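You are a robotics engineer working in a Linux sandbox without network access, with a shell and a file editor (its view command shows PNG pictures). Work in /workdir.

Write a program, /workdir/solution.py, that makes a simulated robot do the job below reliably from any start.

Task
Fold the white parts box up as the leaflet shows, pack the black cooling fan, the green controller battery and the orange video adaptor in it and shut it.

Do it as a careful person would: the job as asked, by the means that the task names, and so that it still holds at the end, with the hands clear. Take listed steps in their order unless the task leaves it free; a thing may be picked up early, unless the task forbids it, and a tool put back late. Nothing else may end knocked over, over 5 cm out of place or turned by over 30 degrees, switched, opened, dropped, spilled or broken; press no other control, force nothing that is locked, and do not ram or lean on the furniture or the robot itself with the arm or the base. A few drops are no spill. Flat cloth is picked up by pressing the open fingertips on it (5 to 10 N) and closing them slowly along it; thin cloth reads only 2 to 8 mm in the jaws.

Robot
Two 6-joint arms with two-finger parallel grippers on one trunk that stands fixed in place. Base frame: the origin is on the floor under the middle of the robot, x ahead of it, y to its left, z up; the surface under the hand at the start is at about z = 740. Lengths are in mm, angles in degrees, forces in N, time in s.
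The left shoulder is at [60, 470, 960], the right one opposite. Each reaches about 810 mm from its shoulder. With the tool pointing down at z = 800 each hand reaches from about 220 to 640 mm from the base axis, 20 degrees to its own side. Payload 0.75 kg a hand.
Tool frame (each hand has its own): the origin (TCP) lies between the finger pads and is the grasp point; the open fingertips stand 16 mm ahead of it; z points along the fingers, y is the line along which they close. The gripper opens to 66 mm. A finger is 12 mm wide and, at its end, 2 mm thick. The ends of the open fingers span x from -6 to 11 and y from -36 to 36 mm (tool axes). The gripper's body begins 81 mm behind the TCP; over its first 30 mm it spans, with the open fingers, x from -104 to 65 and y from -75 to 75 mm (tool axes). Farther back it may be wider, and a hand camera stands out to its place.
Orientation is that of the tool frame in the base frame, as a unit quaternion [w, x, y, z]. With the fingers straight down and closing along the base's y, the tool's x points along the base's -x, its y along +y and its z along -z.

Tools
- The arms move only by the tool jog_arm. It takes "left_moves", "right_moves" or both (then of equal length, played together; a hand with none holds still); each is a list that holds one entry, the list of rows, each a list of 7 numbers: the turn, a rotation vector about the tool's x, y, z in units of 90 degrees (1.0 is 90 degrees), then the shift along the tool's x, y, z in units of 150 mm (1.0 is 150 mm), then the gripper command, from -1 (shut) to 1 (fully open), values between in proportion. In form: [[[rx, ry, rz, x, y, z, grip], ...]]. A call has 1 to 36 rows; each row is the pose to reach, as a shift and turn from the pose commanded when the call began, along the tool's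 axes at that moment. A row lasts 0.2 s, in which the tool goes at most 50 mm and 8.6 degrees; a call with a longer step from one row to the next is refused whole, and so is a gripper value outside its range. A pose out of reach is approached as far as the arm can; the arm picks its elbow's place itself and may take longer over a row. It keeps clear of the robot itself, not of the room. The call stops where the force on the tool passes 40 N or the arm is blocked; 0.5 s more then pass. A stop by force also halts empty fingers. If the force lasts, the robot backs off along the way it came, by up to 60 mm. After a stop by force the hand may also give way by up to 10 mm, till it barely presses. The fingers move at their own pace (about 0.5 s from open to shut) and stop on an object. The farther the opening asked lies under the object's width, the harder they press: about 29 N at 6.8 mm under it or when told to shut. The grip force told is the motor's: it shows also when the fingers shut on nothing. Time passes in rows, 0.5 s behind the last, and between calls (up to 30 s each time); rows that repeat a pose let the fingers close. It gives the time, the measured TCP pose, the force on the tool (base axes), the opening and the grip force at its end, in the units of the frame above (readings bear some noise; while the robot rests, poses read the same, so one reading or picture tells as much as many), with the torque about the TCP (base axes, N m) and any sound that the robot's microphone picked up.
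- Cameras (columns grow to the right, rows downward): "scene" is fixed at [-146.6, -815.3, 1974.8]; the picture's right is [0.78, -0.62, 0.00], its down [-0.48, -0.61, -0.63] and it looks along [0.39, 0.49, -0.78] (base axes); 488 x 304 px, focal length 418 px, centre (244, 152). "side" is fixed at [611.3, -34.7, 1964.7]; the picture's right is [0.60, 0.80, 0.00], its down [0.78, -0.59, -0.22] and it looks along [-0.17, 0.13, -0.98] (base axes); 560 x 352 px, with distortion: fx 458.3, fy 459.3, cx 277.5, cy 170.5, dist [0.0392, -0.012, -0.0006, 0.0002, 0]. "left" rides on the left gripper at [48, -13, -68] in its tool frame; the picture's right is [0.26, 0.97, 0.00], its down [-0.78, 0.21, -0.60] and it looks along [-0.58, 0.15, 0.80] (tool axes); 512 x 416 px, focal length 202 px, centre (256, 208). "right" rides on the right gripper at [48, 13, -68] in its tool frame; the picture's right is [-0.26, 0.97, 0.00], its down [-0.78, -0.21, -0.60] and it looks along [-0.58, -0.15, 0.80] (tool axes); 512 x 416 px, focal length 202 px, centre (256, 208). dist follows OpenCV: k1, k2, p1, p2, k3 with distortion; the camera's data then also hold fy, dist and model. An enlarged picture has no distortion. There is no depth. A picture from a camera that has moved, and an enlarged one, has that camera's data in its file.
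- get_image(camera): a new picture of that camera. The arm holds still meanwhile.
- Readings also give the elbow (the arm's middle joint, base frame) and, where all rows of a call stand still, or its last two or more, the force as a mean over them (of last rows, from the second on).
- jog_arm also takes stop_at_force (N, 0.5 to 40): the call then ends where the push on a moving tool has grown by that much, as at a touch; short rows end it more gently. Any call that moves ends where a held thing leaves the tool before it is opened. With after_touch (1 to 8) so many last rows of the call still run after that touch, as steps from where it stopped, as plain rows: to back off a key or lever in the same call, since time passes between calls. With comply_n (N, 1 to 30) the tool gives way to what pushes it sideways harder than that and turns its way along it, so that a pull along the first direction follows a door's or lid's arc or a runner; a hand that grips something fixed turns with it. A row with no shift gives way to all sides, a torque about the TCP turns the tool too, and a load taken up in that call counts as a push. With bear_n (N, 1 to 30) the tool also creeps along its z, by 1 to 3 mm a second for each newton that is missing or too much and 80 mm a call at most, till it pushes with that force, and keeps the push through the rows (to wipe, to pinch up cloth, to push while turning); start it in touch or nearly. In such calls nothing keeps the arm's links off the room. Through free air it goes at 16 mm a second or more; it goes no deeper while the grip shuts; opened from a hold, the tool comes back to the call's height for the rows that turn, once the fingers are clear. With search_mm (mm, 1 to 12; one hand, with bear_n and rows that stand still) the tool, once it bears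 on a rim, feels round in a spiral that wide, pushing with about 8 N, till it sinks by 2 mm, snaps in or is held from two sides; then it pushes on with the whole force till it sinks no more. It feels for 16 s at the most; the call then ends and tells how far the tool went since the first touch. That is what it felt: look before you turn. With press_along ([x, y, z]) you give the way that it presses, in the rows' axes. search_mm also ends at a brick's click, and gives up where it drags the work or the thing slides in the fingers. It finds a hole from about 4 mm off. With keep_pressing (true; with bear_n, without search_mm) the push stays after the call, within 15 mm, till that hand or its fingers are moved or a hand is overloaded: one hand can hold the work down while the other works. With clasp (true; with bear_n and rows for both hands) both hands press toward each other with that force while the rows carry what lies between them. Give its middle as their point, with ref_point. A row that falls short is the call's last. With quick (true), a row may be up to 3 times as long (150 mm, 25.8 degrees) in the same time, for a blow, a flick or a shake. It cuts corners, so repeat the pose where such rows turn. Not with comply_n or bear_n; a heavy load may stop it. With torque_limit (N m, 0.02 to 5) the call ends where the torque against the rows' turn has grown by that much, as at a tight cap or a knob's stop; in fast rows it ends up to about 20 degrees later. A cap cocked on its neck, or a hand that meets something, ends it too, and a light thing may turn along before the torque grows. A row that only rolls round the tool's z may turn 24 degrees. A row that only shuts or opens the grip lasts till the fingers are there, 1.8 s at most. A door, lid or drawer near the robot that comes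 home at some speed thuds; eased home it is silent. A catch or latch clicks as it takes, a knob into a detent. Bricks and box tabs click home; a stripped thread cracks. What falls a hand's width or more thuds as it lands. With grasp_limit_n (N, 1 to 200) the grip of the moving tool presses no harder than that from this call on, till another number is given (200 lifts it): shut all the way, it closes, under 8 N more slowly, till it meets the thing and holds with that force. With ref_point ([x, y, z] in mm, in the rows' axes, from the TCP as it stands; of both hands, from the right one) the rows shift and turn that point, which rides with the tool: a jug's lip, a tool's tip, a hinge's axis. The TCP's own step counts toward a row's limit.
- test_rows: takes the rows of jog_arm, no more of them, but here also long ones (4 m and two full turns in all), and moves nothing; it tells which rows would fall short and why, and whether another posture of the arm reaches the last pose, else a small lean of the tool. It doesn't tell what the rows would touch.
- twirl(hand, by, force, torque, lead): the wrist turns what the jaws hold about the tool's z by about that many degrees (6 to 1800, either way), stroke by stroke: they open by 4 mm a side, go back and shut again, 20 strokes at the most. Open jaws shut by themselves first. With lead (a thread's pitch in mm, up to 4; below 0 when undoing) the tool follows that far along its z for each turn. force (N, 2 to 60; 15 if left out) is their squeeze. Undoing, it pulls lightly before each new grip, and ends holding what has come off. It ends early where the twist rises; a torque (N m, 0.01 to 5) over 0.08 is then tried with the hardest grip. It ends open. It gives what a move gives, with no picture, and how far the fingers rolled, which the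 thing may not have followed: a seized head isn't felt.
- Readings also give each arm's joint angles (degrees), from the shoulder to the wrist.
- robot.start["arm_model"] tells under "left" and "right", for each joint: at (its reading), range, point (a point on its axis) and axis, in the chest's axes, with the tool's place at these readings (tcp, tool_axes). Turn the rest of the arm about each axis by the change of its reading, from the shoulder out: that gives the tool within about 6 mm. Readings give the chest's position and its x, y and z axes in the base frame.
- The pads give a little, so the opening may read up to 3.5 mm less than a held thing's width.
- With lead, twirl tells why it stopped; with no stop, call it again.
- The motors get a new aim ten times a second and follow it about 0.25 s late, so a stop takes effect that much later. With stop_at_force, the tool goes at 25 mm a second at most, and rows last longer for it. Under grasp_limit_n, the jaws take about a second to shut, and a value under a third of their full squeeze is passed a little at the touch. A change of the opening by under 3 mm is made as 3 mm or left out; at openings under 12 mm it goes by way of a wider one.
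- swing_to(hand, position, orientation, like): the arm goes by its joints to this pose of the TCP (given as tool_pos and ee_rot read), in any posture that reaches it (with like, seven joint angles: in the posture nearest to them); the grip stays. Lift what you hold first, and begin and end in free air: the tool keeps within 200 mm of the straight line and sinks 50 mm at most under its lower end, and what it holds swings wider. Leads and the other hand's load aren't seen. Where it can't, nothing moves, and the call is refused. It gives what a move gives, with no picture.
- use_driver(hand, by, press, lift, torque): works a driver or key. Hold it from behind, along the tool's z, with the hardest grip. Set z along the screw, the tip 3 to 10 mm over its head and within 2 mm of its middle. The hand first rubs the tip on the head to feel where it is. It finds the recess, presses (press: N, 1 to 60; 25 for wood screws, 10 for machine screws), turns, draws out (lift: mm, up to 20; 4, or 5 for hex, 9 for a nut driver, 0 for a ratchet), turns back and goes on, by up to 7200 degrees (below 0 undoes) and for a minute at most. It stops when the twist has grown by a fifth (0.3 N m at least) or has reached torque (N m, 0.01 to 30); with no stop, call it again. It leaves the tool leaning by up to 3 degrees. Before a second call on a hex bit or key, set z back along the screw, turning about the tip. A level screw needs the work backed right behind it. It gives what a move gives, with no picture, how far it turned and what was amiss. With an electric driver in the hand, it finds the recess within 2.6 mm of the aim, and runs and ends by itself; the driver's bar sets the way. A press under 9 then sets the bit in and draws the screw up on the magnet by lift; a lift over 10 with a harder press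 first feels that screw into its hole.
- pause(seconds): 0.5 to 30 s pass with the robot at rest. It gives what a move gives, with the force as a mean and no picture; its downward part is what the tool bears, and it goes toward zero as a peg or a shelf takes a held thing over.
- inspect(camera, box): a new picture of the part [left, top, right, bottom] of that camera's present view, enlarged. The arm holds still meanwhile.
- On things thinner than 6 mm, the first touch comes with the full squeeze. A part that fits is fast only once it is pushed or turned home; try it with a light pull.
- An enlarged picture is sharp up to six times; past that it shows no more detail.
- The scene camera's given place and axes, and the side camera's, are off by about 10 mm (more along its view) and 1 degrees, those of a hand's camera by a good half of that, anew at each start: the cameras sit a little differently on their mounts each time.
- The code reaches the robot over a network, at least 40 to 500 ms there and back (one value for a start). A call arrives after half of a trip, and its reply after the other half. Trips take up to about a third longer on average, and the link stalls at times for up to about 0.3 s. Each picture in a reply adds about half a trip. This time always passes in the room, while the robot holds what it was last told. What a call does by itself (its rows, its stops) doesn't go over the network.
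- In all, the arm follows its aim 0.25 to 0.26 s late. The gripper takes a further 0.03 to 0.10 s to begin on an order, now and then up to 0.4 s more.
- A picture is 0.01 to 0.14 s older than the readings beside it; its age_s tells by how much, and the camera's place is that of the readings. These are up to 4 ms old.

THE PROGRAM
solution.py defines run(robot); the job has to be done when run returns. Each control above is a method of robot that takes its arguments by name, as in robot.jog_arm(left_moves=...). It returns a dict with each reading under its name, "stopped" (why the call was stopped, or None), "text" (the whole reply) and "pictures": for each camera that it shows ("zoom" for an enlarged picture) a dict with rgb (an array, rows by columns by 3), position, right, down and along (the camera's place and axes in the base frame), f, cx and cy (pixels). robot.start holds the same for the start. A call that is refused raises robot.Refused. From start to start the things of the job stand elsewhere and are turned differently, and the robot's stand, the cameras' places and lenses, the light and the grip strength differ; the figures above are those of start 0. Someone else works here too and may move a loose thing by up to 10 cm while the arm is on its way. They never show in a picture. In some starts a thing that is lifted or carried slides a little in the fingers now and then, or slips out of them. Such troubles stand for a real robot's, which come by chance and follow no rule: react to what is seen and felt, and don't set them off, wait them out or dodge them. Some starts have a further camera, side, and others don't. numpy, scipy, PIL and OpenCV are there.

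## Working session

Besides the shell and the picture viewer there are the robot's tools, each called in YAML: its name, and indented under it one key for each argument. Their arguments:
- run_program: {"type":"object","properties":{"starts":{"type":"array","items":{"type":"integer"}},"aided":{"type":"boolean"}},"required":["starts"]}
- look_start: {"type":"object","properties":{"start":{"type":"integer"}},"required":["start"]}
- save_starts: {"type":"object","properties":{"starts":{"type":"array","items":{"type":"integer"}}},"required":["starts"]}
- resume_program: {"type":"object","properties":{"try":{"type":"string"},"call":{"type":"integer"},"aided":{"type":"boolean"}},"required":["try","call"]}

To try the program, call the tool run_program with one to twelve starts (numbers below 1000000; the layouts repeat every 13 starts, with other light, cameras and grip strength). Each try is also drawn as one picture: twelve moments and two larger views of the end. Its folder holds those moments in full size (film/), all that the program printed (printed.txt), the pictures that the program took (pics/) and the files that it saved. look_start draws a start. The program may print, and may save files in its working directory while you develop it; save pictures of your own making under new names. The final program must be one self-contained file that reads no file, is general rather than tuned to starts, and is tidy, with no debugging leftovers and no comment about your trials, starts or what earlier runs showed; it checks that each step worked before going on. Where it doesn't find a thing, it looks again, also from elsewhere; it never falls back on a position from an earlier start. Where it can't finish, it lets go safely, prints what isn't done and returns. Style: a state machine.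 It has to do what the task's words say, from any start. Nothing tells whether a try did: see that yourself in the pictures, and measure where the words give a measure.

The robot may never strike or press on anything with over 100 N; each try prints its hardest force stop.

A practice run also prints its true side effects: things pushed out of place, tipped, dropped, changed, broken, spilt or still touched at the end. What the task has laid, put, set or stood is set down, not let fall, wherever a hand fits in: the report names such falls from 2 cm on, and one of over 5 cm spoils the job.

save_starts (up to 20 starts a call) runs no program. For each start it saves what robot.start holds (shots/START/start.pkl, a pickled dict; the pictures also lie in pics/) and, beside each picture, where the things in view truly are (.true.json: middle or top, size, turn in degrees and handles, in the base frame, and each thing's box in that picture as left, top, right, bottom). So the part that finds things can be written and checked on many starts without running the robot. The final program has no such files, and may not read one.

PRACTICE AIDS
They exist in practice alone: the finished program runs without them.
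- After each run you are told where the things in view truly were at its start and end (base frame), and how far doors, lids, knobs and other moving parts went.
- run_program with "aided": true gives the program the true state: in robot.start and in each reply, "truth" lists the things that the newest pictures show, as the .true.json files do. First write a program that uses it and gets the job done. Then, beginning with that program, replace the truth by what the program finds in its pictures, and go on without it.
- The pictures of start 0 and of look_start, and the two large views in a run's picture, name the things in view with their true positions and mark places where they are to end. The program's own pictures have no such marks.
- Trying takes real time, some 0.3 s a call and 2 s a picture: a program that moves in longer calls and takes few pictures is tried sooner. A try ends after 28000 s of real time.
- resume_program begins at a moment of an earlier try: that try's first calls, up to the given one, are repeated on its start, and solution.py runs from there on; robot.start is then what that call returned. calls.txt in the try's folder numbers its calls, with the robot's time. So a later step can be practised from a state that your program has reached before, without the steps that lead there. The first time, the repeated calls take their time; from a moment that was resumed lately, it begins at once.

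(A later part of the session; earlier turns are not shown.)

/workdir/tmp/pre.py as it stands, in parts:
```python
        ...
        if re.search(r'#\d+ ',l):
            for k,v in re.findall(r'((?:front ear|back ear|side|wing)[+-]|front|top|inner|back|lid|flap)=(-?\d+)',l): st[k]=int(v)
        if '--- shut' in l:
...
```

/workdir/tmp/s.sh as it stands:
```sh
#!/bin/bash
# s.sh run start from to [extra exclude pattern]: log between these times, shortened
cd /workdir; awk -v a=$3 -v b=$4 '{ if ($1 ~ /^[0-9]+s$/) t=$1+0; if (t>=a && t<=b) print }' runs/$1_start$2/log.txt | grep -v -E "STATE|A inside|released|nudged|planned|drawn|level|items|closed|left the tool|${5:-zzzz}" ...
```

```bash
cd /workdir; for s in 13 14 15 16 17 18 19 20 22 23 24 25; do echo "== $s"; grep -E "MISHAP|!!|WRONG|BADITEM|CRASH" runs/102_start$s/log.txt | grep -v -i "click" | sed -e 's/  */ /g; s/\[ /[/g; s/front ear/fe/g; s/back ear/be/g; s/, 74[012]\]/]/' | cut -c1-140 | head -12; done
```

```text
== 13
448s see #160 n443 0.85 d[0.3 0.9] 0.1 side+=86-1 fe+=-12+8 be+=-12+11 WRONG
1162s items #407 battery 14/4 BADITEM
== 14
 !! #153 stopped in row 5 (left hand): the force on the tool passed its limit at 40 N F[-2.6 1.7 4.4] [0.9 -0.4 -0.2]
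355s MISHAP stopped in row 5 (left hand): the force on the tool passed its limit at 40 N (the readings are from after the stop); the command
 !! #200 left hand out of reach: row 1 (row 1: the arm can't take that pose from this posture; short by 0.0 mm and 3.0 degrees) F[-0.6 2. 4.
 !! #211 stopped in row 21 (left hand): the held thing left the tool; F[0.9 -0.5 1.6] [-0.3 0.1 -0.1]
519s see #219 n497 0.84 d[0.5 -0.6] 0.3 side+=88-0 fe+=-17+14 be+=-17+16 WRONG
552s see #228 n363 0.84 d[0.9 -0.1] -0.4 side+=88-1 fe+=-17+13 be+=32+0 WRONG
592s see #237 n458 0.89 d[0.9 0.3] 0.4 side+=80-1 fe+=-17+13 be+=80-0 WRONG
616s see #244 n456 0.90 d[1.2 -1. ] -0.2 side+=88-1 fe+=-17+13 WRONG
652s see #254 n379 0.79 d[1.7 -0.7] 0.2 side-=79-1 fe+=-17+13 fe-=74-0 WRONG
662s see #258 n424 0.86 d[1.4 0.1] 0.1 fe+=-17+13 WRONG
 !! #340 stopped in row 2 (left hand): the held thing left the tool; F[0.3 -2. 2.9] [0.9 -0.5 0.5]
 !! #398 stopped in row 3 (right hand): the held thing left the tool; F[-2.1 0.9 2.9] [6.7 6.1 2.9]
== 15
 !! #218 stopped in row 26 (left hand): the held thing left the tool; F[3.2 -0.3 3.7] [0.4 0.7 -0.6]
584s see #264 n285 0.84 d[-0.6 0.5] -0.2 side-=86-0 fe-=-12+8 be-=-12+10 WRONG
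612s see #273 n362 0.80 d[0.4 -0.2] -0.9 side+=79-1 fe-=-12+8 be+=75-1 be-=-12+11 WRONG
634s see #281 n293 0.86 d[-0.4 -0. ] -0.6 side+=74-1 fe-=-12+11 be+=84+0 be-=-12+11 WRONG
664s see #290 n383 0.83 d[0.1 -0.2] -0.4 side+=80-0 fe+=73+0 fe-=-12+9 be-=-12+12 WRONG
687s see #297 n244 0.76 d[0.3 0.3] -0.1 side+=86-0 fe-=-12+9 be-=-12+12 WRONG
 !! #555 stopped in row 3 (right hand): the held thing left the tool; F[-3.3 1.5 4. ] [0.6 1.7 0.5]
 !! #824 stopped in row 9 (left hand): the force on the tool passed its limit at 40 N F[-0.3 2.1 1.6] [2. 3. 1.3]
2074s MISHAP stopped in row 9 (left hand): the force on the tool passed its limit at 40 N (the readings are from after the stop); the comman
 !! #864 stopped in row 5 (left hand): the force on the tool passed its limit at 40 N F[1.6 -2.3 2.6] [0.3 0.7 2.8]
2164s MISHAP stopped in row 5 (left hand): the force on the tool passed its limit at 40 N (the readings are from after the stop); the comman
== 16
 !! #112 left hand out of reach: row 17 (row 17: the arm would meet the robot's body; short by 4.0 mm and 0.0 degrees) F[5.6 -3. 15.3] [0.3 
 !! #115 left hand out of reach: row 1 (row 1: the arm would meet the robot's body; short by 10.0 mm and 1.0 degrees) F[5.7 -2.4 12.7] [1.1 
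329s MISHAP a pose was out of reach
399s see #140 n426 0.93 d[-0.3 -0.5] 0.3 side+=87-0 fe+=-14+8 be+=-14+13 WRONG
433s see #151 n425 0.85 d[-1.5 0.2] 0.3 side-=25-0 fe+=-14+8 be+=-14+14 WRONG
468s see #162 n280 0.94 d[-2.5 0.9] 0.5 side-=68+0 fe+=-14+10 be+=-14+15 WRONG
495s see #173 n440 0.86 d[0.2 0.2] -0.3 side-=83-1 fe+=-14+11 be+=-14+14 WRONG
531s see #182 n310 0.89 d[-0.6 1.1] 0.0 side+=83-1 fe+=-14+11 be+=74-1 WRONG
560s see #190 n425 0.82 d[-2.7 -1.2] -0.5 side+=75-1 fe+=-14+11 be+=84-0 WRONG
600s see #201 n304 0.95 d[-0.8 0.8] 0.5 fe+=-14+11 be-=74-0 WRONG
627s see #209 n357 0.84 d[-1. 0.8] -0.0 side-=71-1 fe+=-14+11 be-=81-0 WRONG
665s see #218 n288 0.78 d[-0.6 0.8] -0.0 side+=88-1 fe+=-14+10 WRONG
== 17
 !! #151 stopped in row 23 (left hand): the held thing left the tool; F[3.1 -1.9 2.1] [0.8 -0.6 0.2]
527s see #211 n445 0.88 d[-0.4 0.6] 0.4 side+=75-1 be+=79-1 be-=-10+9 WRONG
553s see #219 n397 0.83 d[-1.1 0.2] 0.7 side+=70-1 be+=84-0 be-=-10+10 WRONG
 !! #399 stopped in row 1 (right hand): the held thing left the tool; F[2.9 -1.9 0.4] [-1.2 -0.8 1. ]
 !! #403 stopped in row 2 (right hand): the held thing left the tool; F[2.6 -1. 1.8] [4.6 4.7 0.3]
 !! #477 stopped in row 24 (left hand): the held thing left the tool; F[9.6 -5.8 0.5] [0.2 -1.2 -0.4]
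1496s see #564 n404 0.78 d[5.3 -0.2] 0.4 back=17+0 WRONG
1639s see #631 n327 0.86 d[5.6 -0.5] 0.5 be+=90-7 be-=90-7 inner=179-5 back=90-0 lid=90+0 WRONG
== 18
 !! #91 stopped in row 1 (left hand): the held thing left the tool; F[0.2 -0.2 3.4] [1.1 0.7 -0.4]
225s see #99 n367 0.84 d[-1.6 -0.2] -1.2 side+=86-0 fe+=-11+7 be+=-11+10 WRONG
235s see #103 n315 0.76 d[-1. 0.4] -0.9 fe+=-11+8 be+=-11+10 WRONG
252s see #109 n326 0.91 d[-1.3 0.9] -0.5 side+=86-1 fe+=-11+6 be+=-11+10 WRONG
279s see #120 n459 0.84 d[0. 0.4] -0.9 side-=24-1 fe+=-11+7 be+=-11+10 WRONG
311s see #131 n478 0.88 d[-0.7 0.5] -0.6 side-=70-1 be+=-11+12 WRONG
 !! #138 stopped in row 24 (left hand): the held thing left the tool; F[-5.2 3. 4.9] [-0.6 0.9 -0.2]
342s see #146 n412 0.86 d[-0.5 -0.2] -0.9 side-=85-1 be+=-11+10 be-=-9+8 WRONG
 !! #334 stopped in row 2 (right hand): the held thing left the tool; F[-0.3 1.2 2.8] [3.9 3.8 0.8]
 !! #605 stopped in row 5 (left hand): the force on the tool passed its limit at 40 N F[-3.6 5.1 2.3] [-3.2 -1.9 4.5]
1505s MISHAP stopped in row 5 (left hand): the force on the tool passed its limit at 40 N (the readings are from after the stop); the comman
1543s see #617 n458 0.76 d[0.6 0.4] -0.8 be+=90-4 back=47+0 lid=23+0 flap=38+39 WRONG
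== 19
 !! #154 stopped in row 23 (left hand): the held thing left the tool; F[0.9 -0.2 2.4] [0.7 -0.7 -0.6]
== 20
849s see #337 n513 0.82 d[0.4 2.3] 0.2 front=12+10 inner=95-11 WRONG
930s see #367 n393 0.86 d[-0.3 1.1] -0.4 side-=83-0 front=38+11 inner=89-12 WRONG
949s see #375 n384 0.78 d[-0.8 0.8] -0.2 front=38+13 inner=89-14 WRONG
 !! #410 stopped in row 3 (right hand): the held thing left the tool; F[-1.3 0.7 2.8] [6.2 6.2 1.6]
 !! #673 stopped in row 16 (left hand): the force on the tool passed its limit at 40 N F[0.1 -0.4 -0.2] [0.2 -1.1 1.4]
1734s MISHAP stopped in row 16 (left hand): the force on the tool passed its limit at 40 N (the readings are from after the stop); the comma
== 22
477s see #199 n451 0.84 d[0.5 0.1] -0.0 side-=86-0 fe-=-12+9 be-=-12+11 WRONG
505s see #208 n427 0.82 d[-0.3 0.1] -0.0 side-=84-0 fe-=74+0 be-=-12+11 WRONG
543s see #219 n368 0.83 d[1. 0.2] -0.2 fe+=74-0 be-=-12+11 WRONG
572s see #226 n441 0.84 d[1.2 0. ] -0.6 side+=85-1 be-=-12+11 WRONG
 !! #354 stopped in row 3 (right hand): the held thing left the tool; F[-2.8 1.7 2.6] [6.9 7.3 0.9]
== 23
 !! #172 stopped in row 1 (left hand): the held thing left the tool; F[0.6 -0.2 1.3] [0.2 -0.5 0.4]
468s see #178 n422 0.83 d[0.4 0.6] 0.1 side+=87-1 fe+=-14+10 be+=-14+13 WRONG
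499s see #187 n331 0.84 d[0.3 0.8] -0.9 side+=78-1 fe+=-14+11 be+=81-0 WRONG
542s see #198 n447 0.86 d[-0.2 1. ] -0.6 fe+=-14+10 fe-=81-0 WRONG
574s see #207 n354 0.82 d[1. 0.4] -0.8 side-=73-1 fe+=-14+10 be-=82-0 WRONG
597s see #214 n232 0.81 d[0.5 1.6] -0.8 side+=87-1 fe+=-14+10 WRONG
 !! #233 left hand out of reach: row 1 (row 1: the arm can't take that pose from this posture; short by 0.0 mm and 4.0 degrees) F[-0.4 0.3 2
 !! #246 left hand out of reach: row 1 (row 1: the arm can't take that pose from this posture; short by 0.0 mm and 4.0 degrees) F[-0.9 0.6 2
 !! #259 left hand out of reach: row 1 (row 1: the arm can't take that pose from this posture; short by 0.0 mm and 3.0 degrees) F[-2.6 1.1 2
 !! #379 stopped in row 2 (right hand): the held thing left the tool; F[1.6 0.1 2.1] [-0.4 -0.4 -0.4]
 !! #384 stopped in row 3 (right hand): the held thing left the tool; F[1.2 -0.9 2.1] [-4.1 -6. 0.2]
== 24
 !! #108 stopped in row 26 (left hand): the held thing left the tool; F[2.2 -1.3 3.1] [0.4 0.4 1.1]
419s see #164 n422 0.90 d[1.3 0.1] 0.1 side-=86-1 fe-=-12+9 be-=-12+11 WRONG
449s see #173 n425 0.85 d[-0.2 -0.7] -0.6 side+=78-1 fe+=74+1 fe-=-12+7 be-=-12+11 WRONG
480s see #182 n417 0.81 d[0.5 -0.1] -0.2 side+=75-1 be+=82-1 be-=-12+11 WRONG
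510s see #191 n395 0.84 d[-0.3 0. ] 0.4 side-=79-1 fe-=74-0 be-=-12+11 WRONG
542s see #200 n435 0.83 d[-0.6 -0.7] -0.0 side+=84-1 be-=-12+11 WRONG
 !! #341 stopped in row 3 (right hand): the held thing left the tool; F[-1.6 1.6 2.8] [3. 3.6 -0.9]
 !! #347 stopped in row 3 (right hand): the held thing left the tool; F[-1. 1.7 1.4] [0.7 1.1 0.7]
1408s see #505 n496 0.75 d[0.2 -0.4] -0.6 back=38-0 lid=0+0 wing+=91-24 WRONG
1635s MISHAP the box does not show as it should
== 25
540s see #198 n224 0.74 d[-1. 0.6] 0.0 side-=87-1 fe-=-13+9 be-=-13+12 WRONG
575s see #207 n415 0.88 d[-0.3 0.4] 0.6 side+=74-1 fe-=-13+9 be+=77-0 be-=-13+12 WRONG
601s see #215 n438 0.84 d[-1.1 -0.3] 0.7 side+=70-0 fe-=-13+9 be+=84-0 be-=-13+12 WRONG
635s see #224 n380 0.79 d[-0.5 0.2] -0.0 side-=78-1 fe-=-13+9 be-=84-0 WRONG
 !! #367 stopped in row 6 (right hand): the held thing left the tool; F[2.8 0.8 1.6] [0.8 1.3 1.4]
 !! #421 stopped in row 3 (right hand): the held thing left the tool; F[-1.6 0.4 2. ] [-0.7 -0.9 0. ]
 !! #426 stopped in row 3 (right hand): the held thing left the tool; F[-1.8 -0.8 1.6] [-1.5 -3.9 -0.3]
1717s MISHAP the box cannot be brought to where it can be worked on
 !! #701 stopped in row 5 (left hand): the force on the tool passed its limit at 40 N F[-1.6 3.5 2.3] [-3.3 -3.4 2. ]
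1929s MISHAP stopped in row 5 (left hand): the force on the tool passed its limit at 40 N (the readings are from after the stop); the comman
 !! #758 stopped in row 7 (left hand): the force on the tool passed its limit at 40 N F[1.6 -0.2 3.1] [-2.5 -4.5 1.1]
2106s MISHAP stopped in row 7 (left hand): the force on the tool passed its limit at 40 N (the readings are from after the stop); the comman
```

```bash
cd /workdir; W=150 tmp/s.sh 102 14 315 420; echo ....; grep -n -i -E "force on the tool passed|blocked" runs/102_start19/texts.txt | cut -c1-200; grep -n -A3 -B6 "passed its limit" runs/102_start19/log.txt | cut -c1-170 | head -30; tail -5 runs/102_start19/printed.txt; grep -n "def follow" -A22 src/*.py | cut -d- -f3- | cut -c1-170
```

```text
319s see #139 hov n205 0.89 d[1.5 -1.8] -0.2 
333s see #144 n378 0.83 d[0.3 -0.9] -0.0 side-=49-0 
338s see #146 hov n228 0.95 d[0.5 -1.2] 0.0 
338s #146 --- side- left -1 at 48: [410, 182] 11 
348s #151 folded: [413, 184] 12 side-=108 | l e[1.2 -0.3 -0.7] F[-10 2 20] w27.8 g0.1
 !! #153 stopped in row 5 (left hand): the force on the tool passed its limit at 40 N F[-2.6 1.7 4.4] [0.9 -0.4 -0.2]
355s MISHAP stopped in row 5 (left hand): the force on the tool passed its limit at 40 N (the readings are from after the stop); the commanded pose is
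363s see #160 n336 0.84 d[0.4 -1.1] -0.5 side-=59-10 REJ ['side-']
367s see #162 n445 0.94 d[1.6 -1.2] -0.4 side-=59-1 
372s see #164 hov n214 0.90 d[0.3 -1.2] -0.4 
372s #164 --- side- left 1 at 59: [446, 193] 15 side-=59
384s #169 folded: [451, 195] 15 side-=142 fe-=-12 be-=-12 | l e[-0.7 1.3 0.7] F[-10 2 16] w24.1 g5.6
393s see #173 n387 0.95 d[1.1 -0.7] 0.3 side-=83-1 
393s #173 --- slide left pinch [-89.9 0. 25.7] to [420. 225. 15.]: [452, 196] 15 
400s see #175 hov n183 0.78 d[0.1 -1.1] 0.5 
414s see #180 n380 0.92 d[1.3 -0.7] -0.5 side-=83-0 
419s see #182 hov n138 0.95 d[2. -0.5] -0.2 
419s #182 --- side+ left 1 at 0: [415, 226] 15 
....
110:#159 stops so far: 1, the hardest at 40 N | stopped (left hand): the force on the tool passed its limit at 40 N (the readings are from after the stop); the commanded pose is now the measured one
src/i_front.py:92:def follow(rig, arm, steps, **options):
    """Comes down by the first two steps, and goes through the others."""
    (above, axes, opening, _), (beside, *_), *steps = steps
    rig.reach(arm, above, axes)
    rig.play(Path(arm).to(grip=opening).to(beside, speed=80))
    go_through(rig, arm, steps, **options)


def open_and_lift(rig, arm, crease):
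    """Lets go of the rolled wall so that it can spring open freely if it has not caught."""
    wall = arm.at(crease.finger(OUTER, arm.opening))
    path = Path(arm).to(grip=arm.opening, push=np.zeros(3))
    path.to(*crease.pose(OUTER, wall + crease.out * 2, -8, OPEN), grip=OPEN, rows=8).wait(0.4)
    rig.play(path.by(Z * 22 + crease.out * 6).by(Z * 55 + crease.out * 14), grasp_limit_n=200)


def squaring_ways(rig, name):
    """The ways to pinch a side upright."""
    box, u = rig.box.placed(0, 0, 0), PANELS[name][1][0]
    return [Way(arm, None, [(vec(u, v, 26 + lift), axes) for lift in (0, 50)])
            for lean, v, arm, hand in itertools.product((0, 20, -20, 30, -30), (0, 30), rig.arms, (1, -1))
            for axes in [leaning(box, lean, hand)] if clear_of_box(box, arm, box.at(u, v, 26), axes)]
```

```bash
cd /workdir; cat src/c_vision.py
```

```text
# ---------------------------------------------------------------- vision

class View:
    """A picture, with the place and the axes (right, down, along) of its camera."""

    def __init__(self, picture, place=None, axes=None):
        self.rgb, self.focal = picture['rgb'], picture['f']
        self.centre = vec(picture['cx'], picture['cy']) - 0.5
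        told = np.column_stack([picture['right'], picture['down'], picture['along']])
        self.place = np.array(picture['position'], float) if place is None else place
        self.axes = orthonormal(told) if axes is None else axes
        grey = cv2.GaussianBlur(self.rgb.astype(np.float32).mean(2), (0, 0), 0.7)
        self.grey = grey / np.percentile(grey, 88)
        dark = cv2.morphologyEx(np.uint8(self.grey < 0.38), cv2.MORPH_OPEN, np.ones((7, 7), np.uint8))
        patches = cv2.connectedComponents(dark)[1]
        bulky = np.isin(patches, patches[cv2.erode(dark, np.ones((19, 19), np.uint8), borderValue=0) > 0])
        self.usable = cv2.erode(np.uint8(~bulky), np.ones((7, 7), np.uint8), borderValue=0)
        self.slope = np.dstack([cv2.Sobel(self.grey, cv2.CV_32F, *d, scale=1 / 8) for d in ((1, 0), (0, 1))])
        self.slope *= self.usable[..., None] / (np.linalg.norm(self.slope, axis=2, keepdims=True) + 0.03)

    def project(self, points):
        seen = (points - self.place) @ self.axes
        return seen[..., :2] / np.maximum(seen[..., 2:], 1.0) * self.focal + self.centre

    def ray_to(self, pixels, height):
        """Where the rays through these pixels reach that height."""
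        rays = np.concatenate([(pixels - self.centre) / self.focal, np.ones_like(pixels[..., :1])], -1) @ self.axes.T
        return self.place + rays * (height - self.place[2]) / np.minimum(rays[..., 2:], -1e-3)

    def sample(self, image, pixels, order=1):
        return map_coordinates(image, [pixels[..., 1], pixels[..., 0]], order=order)

    def normals(self, points, tangents, darker):
        """The edges' pixels, and their normals in the picture, toward the darker side."""
        pixels = self.project(points)
        normals = unit(self.project(points + tangents * 0.3) - pixels + 1e-9)[:, ::-1] * (1, -1)
        side = ((self.project(points + darker * 0.3) - pixels) * normals).sum(1)
        return pixels, normals * np.where(side < 0, -1, 1)[:, None]

    def steps(self, pixels, normals, certain, reach, masked=True, least=0.02):
        """How far along its normal the picture's edge lies from each pixel (nan if there is none)."""
        offsets = np.arange(-reach - 0.75, reach + 0.76, 0.25)
        line = pixels[:, None] + normals[:, None] * offsets[:, None]
        grey = self.sample(self.grey, line)
        drop = grey[:, :-4] - grey[:, 4:]
        drop = np.where(certain[:, None], drop, np.abs(drop))
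        if masked:
            drop *= self.sample(self.usable, line[:, 2:-2], 0)
        before, here, after = drop[:, :-2], drop[:, 1:-1], drop[:, 2:]
        peaks = (here >= before) & (here > after) & (here > least)
        score = peaks * np.minimum(here, 4 * least) * np.exp(-(offsets[3:-3] / reach) ** 2)
        best = score.argmax(1)
        return np.where(score.max(1) > 0, offsets[3:-3][best], np.nan)

    def leverage(self, points, normals):
        """By how many pixels along its normal each point moves for a millimetre in the room."""
        seen = (points - self.place) @ self.axes
        depth = np.maximum(seen[:, 2:], 1.0)
        return np.c_[normals, -(normals * seen[:, :2] / depth).sum(1)] * self.focal / depth @ self.axes.T

    def move(self, shift, turn):
        self.place, self.axes = self.place + shift, from_rotvec(turn) @ self.axes


def twist_columns(points, leverage, pivot):
    """Pixels moved for a shift (mm) and for a turn about the pivot (degrees)."""
    return np.c_[leverage, np.radians(np.cross(points - pivot, leverage))]


def robust_step(J, offsets, reach, prior, moved):
    """One Gauss-Newton step that ignores stray edges and keeps the total near zero by the prior's information."""
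    found = ~np.isnan(offsets)
    J, offsets, step = J[found], offsets[found], np.zeros(len(moved))
    noise = max(0.7, reach / 3)
    for _ in range(4):
        weight = 1 / (noise ** 2 + (offsets - J @ step) ** 2) ** 2 * noise ** 2
        information = J.T @ (J * weight[:, None])
        step = np.linalg.solve(information + prior, J.T @ (weight * offsets) - prior @ moved)
    return step, information


class EdgeMap:
    """The edges of a view, blurred to about that many millimetres, for scoring guesses. Edges at the known points
    count for nothing, and a guess loses the toll wherever it expects an edge."""

    def __init__(self, view, box, blur, known=(), toll=0.0):
        self.view, free = view, view.usable.copy()
        scale = view.focal / np.linalg.norm(box.middle - view.place)
        for pixel in np.clip(view.project(np.reshape(known, (-1, 3))), -99, 9999).round().astype(int).tolist():
            cv2.circle(free, pixel, 3, 0, -1)
        x, y = np.moveaxis(view.slope, 2, 0)
        layers = np.dstack([x, y, x * x - y * y, 2 * x * y, np.full_like(x, -toll)]) * free[..., None]
        self.layers = np.pad(cv2.GaussianBlur(layers, (0, 0), max(0.8, 0.6 * blur * scale)), ((1, 1), (1, 1), (0, 0)))

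    def score(self, box, names, shifts=np.zeros((1, 3)), every=1):
        """How well these panels of the box fit the picture, for each of the shifts."""
        view = self.view
        points, tangents, darker, certain, _ = (column[::every] for column in box.edges(view.place, names))
        (x, y), pixels = view.normals(points, tangents, darker)[1].T, view.project(points + shifts[:, None])
        length = np.minimum(np.linalg.norm(view.project(points + tangents) - view.project(points), axis=1), 1)
        pattern = [-x * certain, -y * certain, (x * x - y * y) * ~certain, 2 * x * y * ~certain, np.ones_like(x)]
        column, row = np.moveaxis(np.clip(pixels + 1.5, 0, vec(*self.layers.shape[1::-1]) - 1).astype(int), 2, 0)
        return np.einsum('spk,kp->s', self.layers[row, column], pattern * length)


def search_box(view, box, shift, turn, step, count=1, names=PANELS):
    """The best places for the box within that shift and turn of where it is thought to be."""
    edges, steps, turns = EdgeMap(view, box, step), np.arange(-(shift // step), shift // step + 1) * step, step / 3
    shifts, found = np.stack(np.meshgrid(steps, steps, [0.0]), -1).reshape(-1, 3), []
    for yaw in box.yaw + np.arange(-(turn // turns), turn // turns + 1) * turns:
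        score = edges.score(box.placed(*box.middle[:2], yaw), names, shifts, 1 + int(step // 4))
        found.append((score.max(), *(box.middle + shifts[score.argmax()])[:2], yaw))
    return [box.placed(*place) for _, *place in sorted(found, reverse=True)[:count]]


def search_angle(view, box, name, doubts):
    """Sets a crease to the angle within its limits which fits the picture best. The front wall carries the inner one,
    so these two are sought together; so are the inner wall's two creases."""
    (R, t), (points, _, cut) = box.frames()[name], SAMPLES[name]
    others = box.edges(view.place, [other for other in PANELS if other not in CARRIED[name]])[0]
    edges = EdgeMap(view, box, 1.5, np.r_[others, points[~cut] @ R.T + t], 0.15)
    choices = {name: np.arange(doubts[name][0], doubts[name][1] + 1, 2.0)}
    if name == 'front' and 'inner' in doubts:
        choices = {'front': choices['front'][::2], 'inner': np.arange(doubts['inner'][0], doubts['inner'][1] + 1, 4.0)}
    elif name == 'inner' and doubts['inner'][1] > 80 and box.angle['front'] < 10:
        choices = {'top': (5.0, 22.0, 39.0, 56.0, 73.0), 'inner': choices['inner'][::2]}

    def score(angles):
        for crease, angle in zip(choices, angles):
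            box.fold(crease, angle)
        return edges.score(box, CARRIED[name])[0]

    score(max(itertools.product(*choices.values()), key=score))


def loose_panels(doubts):
    return [name for name in CREASES if any(name in CARRIED['top' if other == 'inner' else other] for other in doubts)]


def facing(view, box, points, owners, doubts):
    """For the points on panels that are in doubt, how squarely these face the camera; 1 for the others. Seen edge on,
    a panel looks much like its crease."""
    squareness, frames = np.ones(len(points)), box.frames()
    for name in loose_panels(doubts):
        squareness[owners == name] = np.abs(unit(view.place - points[owners == name]) @ frames[name][0][:, 2])
    return squareness


def box_prior(box, doubts, shift):
    """The information held beforehand on the box's shift, its turn and its creases."""
    loose = [*doubts, *['top'] * ('inner' in doubts)]
    creases = [8.0 if name in loose else 3.0 if max(map(box.angle.get, ancestry(name))) > 8 else 1.0 for name in CREASES]
    return np.diag(1 / np.r_[shift, shift, 0.8, 0.2, 0.2, shift / 3, creases] ** 2)


def box_columns(box, points, leverage, owners):
    """Pixels moved for a shift of the box, for a turn, and for folding at each crease."""
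    return np.c_[twist_columns(points, leverage, box.middle), (box.turning(points, owners) * leverage).sum(2).T]


class Fit:
    """A box, moved and folded till it fits the picture, and how well it does."""

    def __init__(self, view, box, doubts):
        view, prior = copy.copy(view), box_prior(box, doubts, 4.0)
        moved = np.zeros(len(prior))
        for reach in (5, 4, 3, 2, 2):
            points, leverage, offsets, owners = measure_edges(view, box, reach)
            step = robust_step(box_columns(box, points, leverage, owners), offsets, reach, prior, moved)[0]
            moved += step
            box.middle[:2], box.yaw = box.middle[:2] + step[:2], box.yaw + step[5]
            for name, change in zip(CREASES, step[6:]):
                box.angle[name] += change
            tilt = -vec(*step[3:5], 0)
            view.move(np.cross(np.radians(tilt), view.place - box.middle) - Z * step[2], tilt)
        telling = facing(view, box, points, owners, doubts) > 0.2
        self.box, self.fitting, self.owners = box, np.abs(offsets[telling]) < 1.0, owners[telling]
        self.count = self.fitting.sum()
        self.share, self.score = self.count / max(telling.sum(), 1), 3 * self.count - telling.sum()

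    def shows(self, name):
        """Whether the picture bears out the angle of that crease."""
        fitting = self.fitting[np.isin(self.owners, CARRIED[name])]
        return fitting.sum() >= max(20, 0.62 * len(fitting))


def best_fit(fits):
    return max(fits, key=lambda fit: fit.score)


def fit_box(view, box, doubts, shift, turn):
    """The box as the view shows it, within that shift and turn of where it is thought to be. doubts: the range of
    angles for each crease that has been worked on."""
    steady, fits = [name for name in PANELS if name not in loose_panels(doubts)], []
    for names in [PANELS] + [steady] * bool(doubts):
        for guess in search_box(view, box, shift, turn, 4 if shift < 50 else 8, 2 if shift < 50 else 4, names):
            guess = search_box(view, guess, min(shift, 5), min(turn, 1.5), 1.5, 1, names)[0]
            if doubts and names is PANELS:
                fits.append(Fit(view, guess.placed(*guess.place), doubts))
            for name in [*doubts, *(name for name in doubts if len(doubts) > 1 and name != 'front')]:
                search_angle(view, guess, name, doubts)
            fits.append(Fit(view, guess, doubts))
    return best_fit(fits)


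def recognise_box(view, box, doubts):
    """Fits the box to the view: farther off if it does not fit nearby, and with other angles where a panel does not."""
    fit = fit_box(view, box, doubts, 28, 9)
    if fit.share < 0.75 or fit.count < 150:
        fit = best_fit([fit, fit_box(view, box, doubts, 130, 33)])
    if fit.share < 0.5:
        fit = best_fit([fit, fit_box(view, box, doubts, 130, 180)])
    for name in CREASES * 2:
        worked = name != 'top' and box.folded(name) > 8 and not fit.shows(name)
        if (worked or name in doubts) and not fit.box.covered(name) and fit.share > 0.35:
            trial = fit.box.placed(*fit.box.place)
            limits = (-6, max(100, box.folded(name) + 25))
            search_angle(view, trial, name, {name: limits})
            if abs(trial.folded(name) - fit.box.folded(name)) > 3:
                trial = Fit(view, trial, [name, *doubts])
                if trial.shows(name) and trial.score > fit.score + 20 and (name in doubts or trial.share > fit.share + 0.04):
                    fit = trial
    if doubts.get('front', (0, 0))[1] > 85:
        fit = best_fit([fit, fit_box(view, fit.box.rolled(), {}, 28, 9)])
    return fit


def vagueness(view, box, doubts):
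    """How uncertain the box's place and the doubtful creases would stay after a picture from there."""
    points, tangents, darker, certain, owners = box.edges(view.place)
    pixels, normals = view.normals(points, tangents, darker)
    weight = view.sample(view.usable, pixels, 0) * np.where(certain, 0.3, 0.12)
    weight *= np.minimum(2.5 * facing(view, box, points, owners, doubts), 1)
    J = box_columns(box, points, view.leverage(points, normals), owners) * weight[:, None]
    spread = np.sqrt(np.diag(np.linalg.inv(J.T @ J + box_prior(box, doubts, 15.0))))
    return spread[[0, 1, 5, 5]].sum() + sum(spread[6 + CREASES.index(name)] for name in doubts) / 2


def measure_edges(view, box, reach):
    """The box's edges in the picture: points, leverage, distance to the true edge, and panels."""
    points, tangents, darker, certain, names = box.edges(view.place)
    pixels, normals = view.normals(points, tangents, darker)
    use = view.sample(view.usable, pixels, 0) > 0
    offsets = view.steps(pixels[use], normals[use], certain[use], reach)
    return points[use], view.leverage(points[use], normals[use]), offsets, names[use]


def fit_camera(view, box, reaches):
    """Moves the view's camera till the box fits its picture. Gives the number of edge points that fit,
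    their share, and the information that they hold."""
    prior, moved = np.diag(1 / vec(40, 40, 40, 8, 8, 8) ** 2), np.zeros(6)
    for reach in reaches:
        points, leverage, offsets, _ = measure_edges(view, box, reach)
        step, information = robust_step(-twist_columns(points, leverage, view.place), offsets, reach, prior, moved)
        view.move(step[:3], step[3:])
        moved += step
    fitting = np.sum(np.abs(offsets) < 0.8)
    return fitting, fitting / max(len(offsets), 1), information


def finger_outline(opening):
    """The outline of the fingertips as the hand's camera sees it, in the tool's axes."""
    rows = []
    for side in (-1, 1):
        inside = vec(0, side * (opening / 2 + 2), 6)
        for start, way, lengths in (((7.0, 0.3, 16), (0.213, 0.414, -1), np.arange(2, 30, 1.5)),
                                    ((-3.2, 0, 16), (-0.324, 0.081, -1), np.arange(2, 30, 1.5)),
                                    ((-3.2, 0, 16), (1, 0, 0), np.linspace(1.5, 8.7, 6))):
            for length in lengths:
                point = (np.add(start, np.multiply(way, length)) + Y * opening / 2) * (1, side, 1)
                rows.append([*point, *np.multiply(way, (1, side, 1)), *(inside - point)])
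    return np.hsplit(np.array(rows), 3)


def fit_mount(shots, place, axes):
    """Where a hand's camera sits on the tool, from pictures of the fingers, and the share of their outline that
    fits. shots: (picture, opening)."""
    prior, fits = np.diag(1 / vec(9, 6, 9, 0.4, 0.4, 0.4) ** 2), []
    for depth in (0, -12, 12):
        views = [(View(picture, place + depth * axes[:, 2], axes), finger_outline(w)) for picture, w in shots]
        moved = np.r_[depth * axes[:, 2], 0, 0, 0]
        for reach in (16, 16, 12, 8, 5, 3, 2, 2):
            rows, offsets = [], []
            for view, (points, tangents, darker) in views:
                pixels, normals = view.normals(points, tangents, darker)
                offsets.append(view.steps(pixels, normals, np.ones(len(points), bool), reach, False, 0.1))
                rows.append(-twist_columns(points, view.leverage(points, normals), view.place))
            step = robust_step(np.vstack(rows), np.concatenate(offsets), reach, prior, moved)[0]
            moved += step
            for view, _ in views:
                view.move(step[:3], step[3:])
        fits.append((view.place, view.axes, np.mean(np.abs(np.concatenate(offsets)) < 0.8)))
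    return max(fits, key=lambda fit: fit[2])



def colour_masks(view, name):
    """Where the picture has the thing's colour, by a strict measure and by looser ones."""
    colours = cv2.GaussianBlur(view.rgb.astype(np.float32), (0, 0), 0.6) + 4
    red, green, blue = np.moveaxis(colours / np.median(colours[view.usable > 0], axis=0), 2, 0)
    if name == 'battery':
        return [(green > level * red) & (green > 1.04 * blue) for level in (1.5, 1.28, 1.15)]
    if name == 'adaptor':
        return [(red > level * blue) & (red > 1.3 * green) for level in (2.2, 1.7)]
    return [np.maximum(np.maximum(red, green), blue) < level for level in (0.4, 0.5, 0.6, 0.7)]


def fit_item(view, name, outline, floor):
    """The thing whose shape comes nearest to that outline in the picture, and by how many pixels it misses. Blur
    makes the outline a little wider or narrower all round."""
    def misfit(place):
        beyond = (view.project(Item(name, *place, floor).corners()) @ ways).max(0) - (outline @ ways).max(0) - 0.5
        return beyond - 0.7 * beyond.mean()

    ways = np.c_[cos(np.arange(0, 360, 10)), sin(np.arange(0, 360, 10))].T
    (x, y), _, yaw = cv2.minAreaRect(np.float32(view.ray_to(outline, TABLE + floor + HEIGHT / 2)[:, :2]))
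    fit = min((least_squares(misfit, (x, y, yaw + turn), method='lm', max_nfev=40) for turn in (0, 90)), key=lambda fit: fit.cost)
    return Item(name, *fit.x, floor), np.sqrt(np.mean(fit.fun ** 2))


def find_item(view, name, box):
    """The thing where the picture shows it whole, or None."""
    (length, width, *_), fits = THINGS[name], []
    for mask in colour_masks(view, name):
        mask = cv2.morphologyEx(np.uint8(mask), cv2.MORPH_CLOSE, np.ones((3, 3), np.uint8))
        for contour in cv2.findContours(mask, cv2.RETR_EXTERNAL, cv2.CHAIN_APPROX_NONE)[0]:
            outline = contour[:, 0].astype(float)
            footprint = view.ray_to(outline, TABLE + HEIGHT / 2)
            short, long = sorted(cv2.minAreaRect(np.float32(footprint[:, :2]))[1])
            solid = cv2.contourArea(contour) > max(150, 0.8 * cv2.contourArea(cv2.convexHull(contour)))
            if solid and 0.85 * width < short and 0.85 * length < long < length + 36:
                floor = CARD * Item(name, *footprint.mean(0)[:2], 0).inside(box)
                item, miss = fit_item(view, name, outline, floor)
                hub, ring = (view.sample(view.grey, view.project(item.middle + Z * HEIGHT + radius * np.r_[[X, Y, -X, -Y]]))
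                             for radius in (6, 17))
                if name != 'fan' or np.median(hub) > 1.6 * np.median(ring):
                    fits.append((miss / (0.5 + 1.2 * view.focal / np.linalg.norm(item.middle - view.place)), item))
    miss, item = min(fits, key=lambda fit: fit[0], default=(1, None))
    return item if miss < 1 else None
```

```bash
cd /workdir; cat tmp/ed.py; cat dev/mk.sh; cat dev/r3.py; sed -n 80,119p src/x_dev.py | cut -c1-220; cat src/h_ears.py; sed -n 1,92p src/i_front.py; sed -n 115,183p src/i_front.py
```

```text
def sub(f,a,b,n=1):
    f='/workdir/'+f; s=open(f).read(); assert a in s,(f,a); open(f,'w').write(s.replace(a,b,n))
def between(f,a,b,new):
    f='/workdir/'+f; s=open(f).read(); i=s.index(a); j=s.index(b,i) if b else len(s); open(f,'w').write(s[:i]+new+s[j:])
#!/bin/bash
cd /workdir; cat src/[a-x]_*.py "$@" > solution.py; python3 -m py_compile solution.py
LIMIT=2150; MISHAPS=3
_count=Job.count
def _c(job,what,most): _count(job,what,min(most,3) if 'rolling' in what or 'raising' in what else min(most,2) if 'shutting' in what else min(most,8))
Job.count=_c
        for arm in rig.arms: arm.error,arm.mount=d[arm.name]; arm.true=arm.chain.corrected(arm.error)
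        for arm in reversed(rig.arms): rig.park(arm)
    else:
        _calibrate(rig); pickle.dump(dict(box=tuple(rig.box.place),far=rig.far_limit,**{a.name:(a.error,a.mount) for a in rig.arms}),open(f,'wb'))
    rig.picture('scene')
    if aided(rig): true_box(rig); rig.note('shift',rig.shift)
CACHE=True
class _P(pickle.Pickler):
    def persistent_id(s,o):
        if o is s.robot: return 'robot'
        if isinstance(o,type) and globals().get(o.__name__) is o and o.__name__ in('Rig','Arm','Chain','Box','Item','View','Job'): return o.__name__
class _U(pickle.Unpickler):
    def persistent_load(s,n): return s.robot if n=='robot' else globals()[n]
def save_job(job):
    f=open(f'job{job.rig.calls:04d}.pkl','wb'); p=_P(f); p.robot=job.rig.robot; views=[a.open_view for a in job.rig.arms]
    for a in job.rig.arms: a.open_view=None
    p.dump({**job.__dict__,'state':job.state.__name__}); f.close()
    for a,v in zip(job.rig.arms,views): a.open_view=v
    if not os.path.exists('open.pkl'): f=open('open.pkl','wb'); p=_P(f); p.robot=job.rig.robot; p.dump(views); f.close()
def load_job(robot,path):
    u=_U(open(path,'rb')); u.robot=robot; job=Job.__new__(Job); job.__dict__.update(u.load()); job.state=getattr(job,job.state)
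    u=_U(open(os.path.dirname(path)+'/open.pkl','rb')); u.robot=robot
    for a,v in zip(job.rig.arms,u.load()): a.open_view=v; a.read(robot.start)
    return job
_step=Job.step; _init=Job.__init__; RESUME={}; UNTIL=None; LIMIT=3600; MISHAPS=6
def _dev_step(job):
    if job.state.__name__==UNTIL or job.rig.t>LIMIT or job.mishaps>MISHAPS: raise Hopeless('dev stop')
    save_job(job); job.rig.note(f'STATE {job.state.__name__} #{job.rig.calls} cpu {time.process_time():.0f}')
    try: _step(job)
    except Failed: raise
    except Exception: _write('CRASH '+traceback.format_exc()); job.unsettled=True; job.mishaps+=2
def _dev_init(job,robot):
    for path in RESUME:
        old=load_job(robot,f'/workdir/runs/{path}.pkl')
        if len(RESUME)==1 or abs(old.rig.t-robot.start['time_s'])<60:
            job.__dict__.update(old.__dict__); job.state=getattr(job,old.state.__name__); job.unsettled=True; job.mishaps=0; job.tries.clear()
            for a in job.rig.arms: a.stay(); job.rig.restate(a)
            return
    _init(job,robot)
Job.step=_dev_step; Job.__init__=_dev_init


# ---------------------------------------------------------------- the ears

def finger_corners(side, heights):
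    """The corners of one finger's cross-sections, from its tip, in the tool's axes."""
    return np.array([(x, side * y, -s) for s in heights
                     for x in (-5.2 - 0.324 * s, 5 + 0.213 * s) for y in (FLARE * s, 2 + 0.414 * s)])


def ear_steps(box, name, hand, goal):
    """The hand's poses and openings that sweep an ear in with one finger while the other pins the card; the first
    keeps well off the ear. The hand leans at first, so that the fingertip pushes, low and far from the crease."""
    side, (u, v), box = PANELS[name][0], np.sign(PANELS[name][1]), box.placed(*box.middle[:2], box.yaw)
    pin, leaning, steps = box.at(30 * u, 101 * v, CARD), box.angle[side], []
    corners, angles = finger_corners(hand, (0, 18, 36)), np.linspace(box.angle[name], goal, int((goal - box.angle[name]) / 7) + 2)
    for angle, off in [(angles[0], 11), *((angle, 0) for angle in angles)]:
        box.angle[name], box.angle[side] = angle, leaning if off else np.interp(angle, (0, 40), (leaning, 88))
        R, t = box.frames()[name]
        outward, lean = unit(R[:, 2] * (-1, -1, 0)), np.interp(angle, (30, 110), (20, 0))
        along = 73.2 + np.interp(angle, (0, 60, 135), (38, 30, 33))
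        face = tip = (R @ (92 * u, along * v, 0) + t) * (1, 1, 0) + Z * (pin[2] + 3)
        for _ in range(3):
            across = unit(tip - pin)
            axes = rot(across, -lean * u * v) @ frame(across * across[2] - Z, across * hand)
            sunk = ((face + corners @ axes.T - t) @ R[:, 2]).max()
            tip = face + outward * (off + sunk / -(outward @ R[:, 2]))
        opening = min(np.linalg.norm(tip - pin), OPEN)
        middle = tip - across * opening / 2 if off else pin + across * opening / 2
        steps.append((middle + Z * 5 * sin(lean), axes, opening))
    return steps


def ear_job(rig, name):
    def poses(hand):
        steps = ear_steps(rig.box.placed(0, 0, 0), name, hand, 150)
        return in_box_axes((tip + Z * lift, axes) for (tip, axes, _), lift in
                           ((steps[0], 80), (steps[0], 0), (steps[1], 0), (steps[len(steps) // 2], 0), (steps[-1], 0), (steps[-1], 60)))

    return [[Way(arm, hand, poses(hand)) for arm in rig.arms for hand in (1, -1)]]


def tuck_ear(rig, name, goal, later):
    """Folds an ear in so far that it rests where it should."""
    (arm, hand, *_), = stage(rig, ear_job(rig, name), later)
    rig.park(rig.other(arm))
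    tip, axes, _ = ear_steps(rig.box, name, hand, goal)[0]
    hover(rig, arm, tip + Z * 80, axes)
    rig.log(f'--- {name} {arm.name} {hand} at {rig.box.angle[name]:.0f}')
    (aside, turned, wide), (tip, axes, opening), *steps = ear_steps(rig.box, name, hand, goal)
    rig.doubts = {PANELS[name][0]: (58, 92), name: (max(-10, rig.box.angle[name] - 10), 100)}
    path = Path(arm).to(aside + Z * 55, turned, grip=wide).wait(0.2).to(aside + Z * 8, speed=70)
    path.to(tip + Z * 5, axes, grip=opening + 2, rows=3).to(tip, speed=25).to(push=-17 * Z)
    for tip, axes, opening in steps:
        path.to(tip, axes, grip=opening)
    rig.play(path.wait(0.4))
    rig.log('swept', arm)
    rig.pause(2)
    path = Path(arm)
    for tip, axes, opening in reversed(steps[len(steps) * 2 // 5:-1]):
        path.to(tip, axes, grip=opening)
    rig.play(path.by(Z * 60, push=np.zeros(3)))
    rig.log('released', arm)
    rig.box.fold(name, 0.66 * (goal - 26))
    survey(rig, arm)


# ---------------------------------------------------------------- rolling the inner wall in

def on_inner(angles, along):
    """The point (outward, height) on the inner wall so far from its crease, for these angles of the front wall, its
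    top and the inner wall."""
    headings = np.cumsum(angles)
    ways = np.c_[cos(headings), sin(headings)]
    return (0, CARD / 2) + vec(LENGTHS['front'], LENGTHS['top'], along) @ ways + ways[2, ::-1] * (1, -1) * CARD / 2


def front_crease(box):
    """The front wall is rolled near its far end, which leaves the near end to the other hand."""
    return Crease(box, 'front', -1, 48)


def roll_steps(box):
    """The steps that roll the inner wall in. The outer finger pushes the front wall upright and holds it; the inner
    one takes the inner wall down behind the ears."""
    crease, steps = front_crease(box), []
    front, *rest = (box.angle[name] for name in ('front', 'top', 'inner'))

    def add(point, tilt, opening, inward=0.0, down=0.0):
        steps.append((*crease.pose(OUTER, crease.at(*point), tilt, opening), opening, -inward * crease.out - down * Z))

    def wall(angle):
        return vec(cos(angle), sin(angle)) * 38 + vec(sin(angle), 1 - cos(angle)) * CARD / 2

    for off in ((18, 45), (18, 0)):
        add(wall(front) + off, -CRANK, OPEN)
    for share in np.linspace(0, 1, 4):
        add(wall(front + (93 - front) * share), -CRANK, OPEN, 7 * share, 2 * share)
    add(wall(93), -CRANK, 42, 7, 2)
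    for share in np.linspace(0, 1, 11):
        angles = vec(90, *(rest + (vec(76, 104) - rest) * share))
        point, heading = on_inner(angles, 28), angles.sum()
        off = CARD / 2 + np.interp(heading, (175, 190, 205, 220), (0, 2, 2, 0))
        across = point - (off, 24)
        tilt = np.clip(np.degrees(np.arctan2(across[1], -across[0])), -2, CRANK)
        opening = -across[0] / cos(tilt)
        add((off, point[1] - opening * sin(tilt)), -tilt, opening - 1, np.interp(heading, (165, 185, 205, 230), (6, 0, 0, 5)), 7)
    return steps


def bear(rig, arm, force):
    """Presses down till the motors read about that force."""
    rig.go(arm, push=-force * Z)
    for _ in range(3):
        if abs(force - arm.force[2]) < 3:
            break
        arm.trim = arm.trim - arm.give(arm.goal_q)[:, 2] * np.clip(0.7 * (force - arm.force[2]), -8, 8)
        rig.go(arm)


def leaning(box, lean, hand):
    """The axes of a hand that closes across the box and leans toward the lid's side by that angle."""
    return box.axes @ frame(-Y * sin(lean) - Z * cos(lean), X * hand)


def pinning_ways(arm, spot, leans, side):
    """The ways to hold the card down there with the shut fingers."""
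    return [Way(arm, None, [(vec(*spot, CARD + 4 * sin(abs(lean)) + lift), leaning(Box(0, 0, 0), lean, hand)) for lift in (0, 70)], side)
            for lean in leans for hand in (1, -1)]


def bear_on(rig, arm, tip, force):
    """Comes down on that place with the shut fingers, and presses."""
    rig.play(Path(arm).to(tip + Z * 8, grip=0, speed=80).to(tip, speed=25))
    bear(rig, arm, force)
    rig.log('held', arm)


def hold_down(rig, way, force):
    tip, axes = way.poses[0]
    rig.reach(way.arm, rig.box.at(*tip) + Z * 70, rig.box.axes @ axes)
    bear_on(rig, way.arm, rig.box.at(*tip), force)


def let_up(rig, arm, height=70):
    arm.trim = np.zeros(6)
    rig.play(Path(arm).to(push=np.zeros(3)).by(Z * height))


def go_through(rig, arm, steps, **options):
    path = Path(arm)
    for tip, axes, opening, push in steps:
        path.to(tip, axes, grip=opening, push=push, rows=2 + int(abs(opening - path.grip) / 4))
    rig.play(path, **options)


def follow(rig, arm, steps, **options):

def square_side(rig, name, way):
    """Sets a side upright again that has been pushed outward, so that its ear is no prop to the inner wall."""
    arm, (tip, axes) = way.arm, way.poses[0]
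    rig.park(rig.other(arm))
    hover(rig, arm, rig.box.at(*tip) + Z * 50, rig.box.axes @ axes)
    upright, outward = rig.box.at(*tip), rig.box.axes[:, 0] * np.sign(tip[0]) * 26 * cos(rig.box.angle[name])
    path = Path(arm).to(grip=44).to(upright + outward, speed=80).to(upright, grip=0, rows=3).wait(0.6)
    rig.play(path.to(grip=44).wait(0.4).by(Z * 50), grasp_limit_n=200)
    rig.log('squared', arm)
    rig.box.fold(name, max(82, rig.box.angle[name]))


def holding_way(rig, lean):
    """The left hand's poses to hold the lid down, leaning away from the other hand."""
    toward = rot(Z, 112) @ X
    axes = frame(-toward * sin(lean) - Z * cos(lean), toward)
    return Way(rig.left, None, [(vec(40, 170, CARD + 2 * sin(lean) + lift), axes) for lift in (0, 70)], Y)


def roll_job(rig):
    """The right hand rolls the wall while the left one holds the lid down."""
    steps = roll_steps(rig.box.placed(0, 0, 0))
    rolling = Way(rig.right, None, in_box_axes([steps[i] for i in (0, 1, 5, 10, 14, -1)]), -Y)
    return [[rolling], [holding_way(rig, lean) for lean in (35, 25)], *(squaring_ways(rig, name) for name in SIDES)]


def roll(rig, arm, steps):
    """Takes the inner wall down behind the ears and pinches it there; tells whether it went without jamming."""
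    follow(rig, arm, steps[:-7], grasp_limit_n=200)
    for step in steps[-7:]:
        go_through(rig, arm, [step])
        if (arm.at() - arm.goal())[2] > 6:
            rig.log('jammed', arm)
            return False
    rig.log('pinched', arm)
    return arm.opening < 20


def rock(rig, arm, crease):
    """Pinches the rolled wall hard and rocks it inward and back, farther each time, till its tabs click home."""
    tip, axes = arm.goal(), arm.goal_axes
    for most in (8, 10, 12, 12):
        for lean in (0, most / 2, most, 0) * (rig.clicks < 2):
            turn = rot(np.cross(crease.out, Z), lean)
            rig.go(arm, crease.origin + turn @ (tip - crease.origin), turn @ axes, grip=0, push=-12 * Z - lean / 2 * crease.out, rows=3)
            rig.log(f'rocked {lean}', arm)


def roll_wall(rig):
    """Rolls the inner wall in over the ears and works it down till its tabs click into the floor."""
    (left, right), (_, holding, *squaring) = rig.arms, stage(rig, roll_job(rig))
    rig.log('--- roll')
    if rig.box.folded('inner') < 150:
        rig.clicks = 0
        for name, way in zip(SIDES, squaring):
            square_side(rig, name, way)
    rig.park(right)
    hold_down(rig, holding, 14)
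    hover(rig, right, *roll_steps(rig.box)[0][:2])
    rig.doubts = {'front': (36, 88), 'inner': (76, 140), 'side+': (64, 92), 'side-': (64, 92)}
    if roll(rig, right, roll_steps(rig.box)):
        rock(rig, right, front_crease(rig.box))
    open_and_lift(rig, right, front_crease(rig.box))
    let_up(rig, left)
    rig.park(left)
    if rig.clicks >= 2:
        rig.box, rig.doubts = rig.box.rolled(), {}
    survey(rig, right)
```

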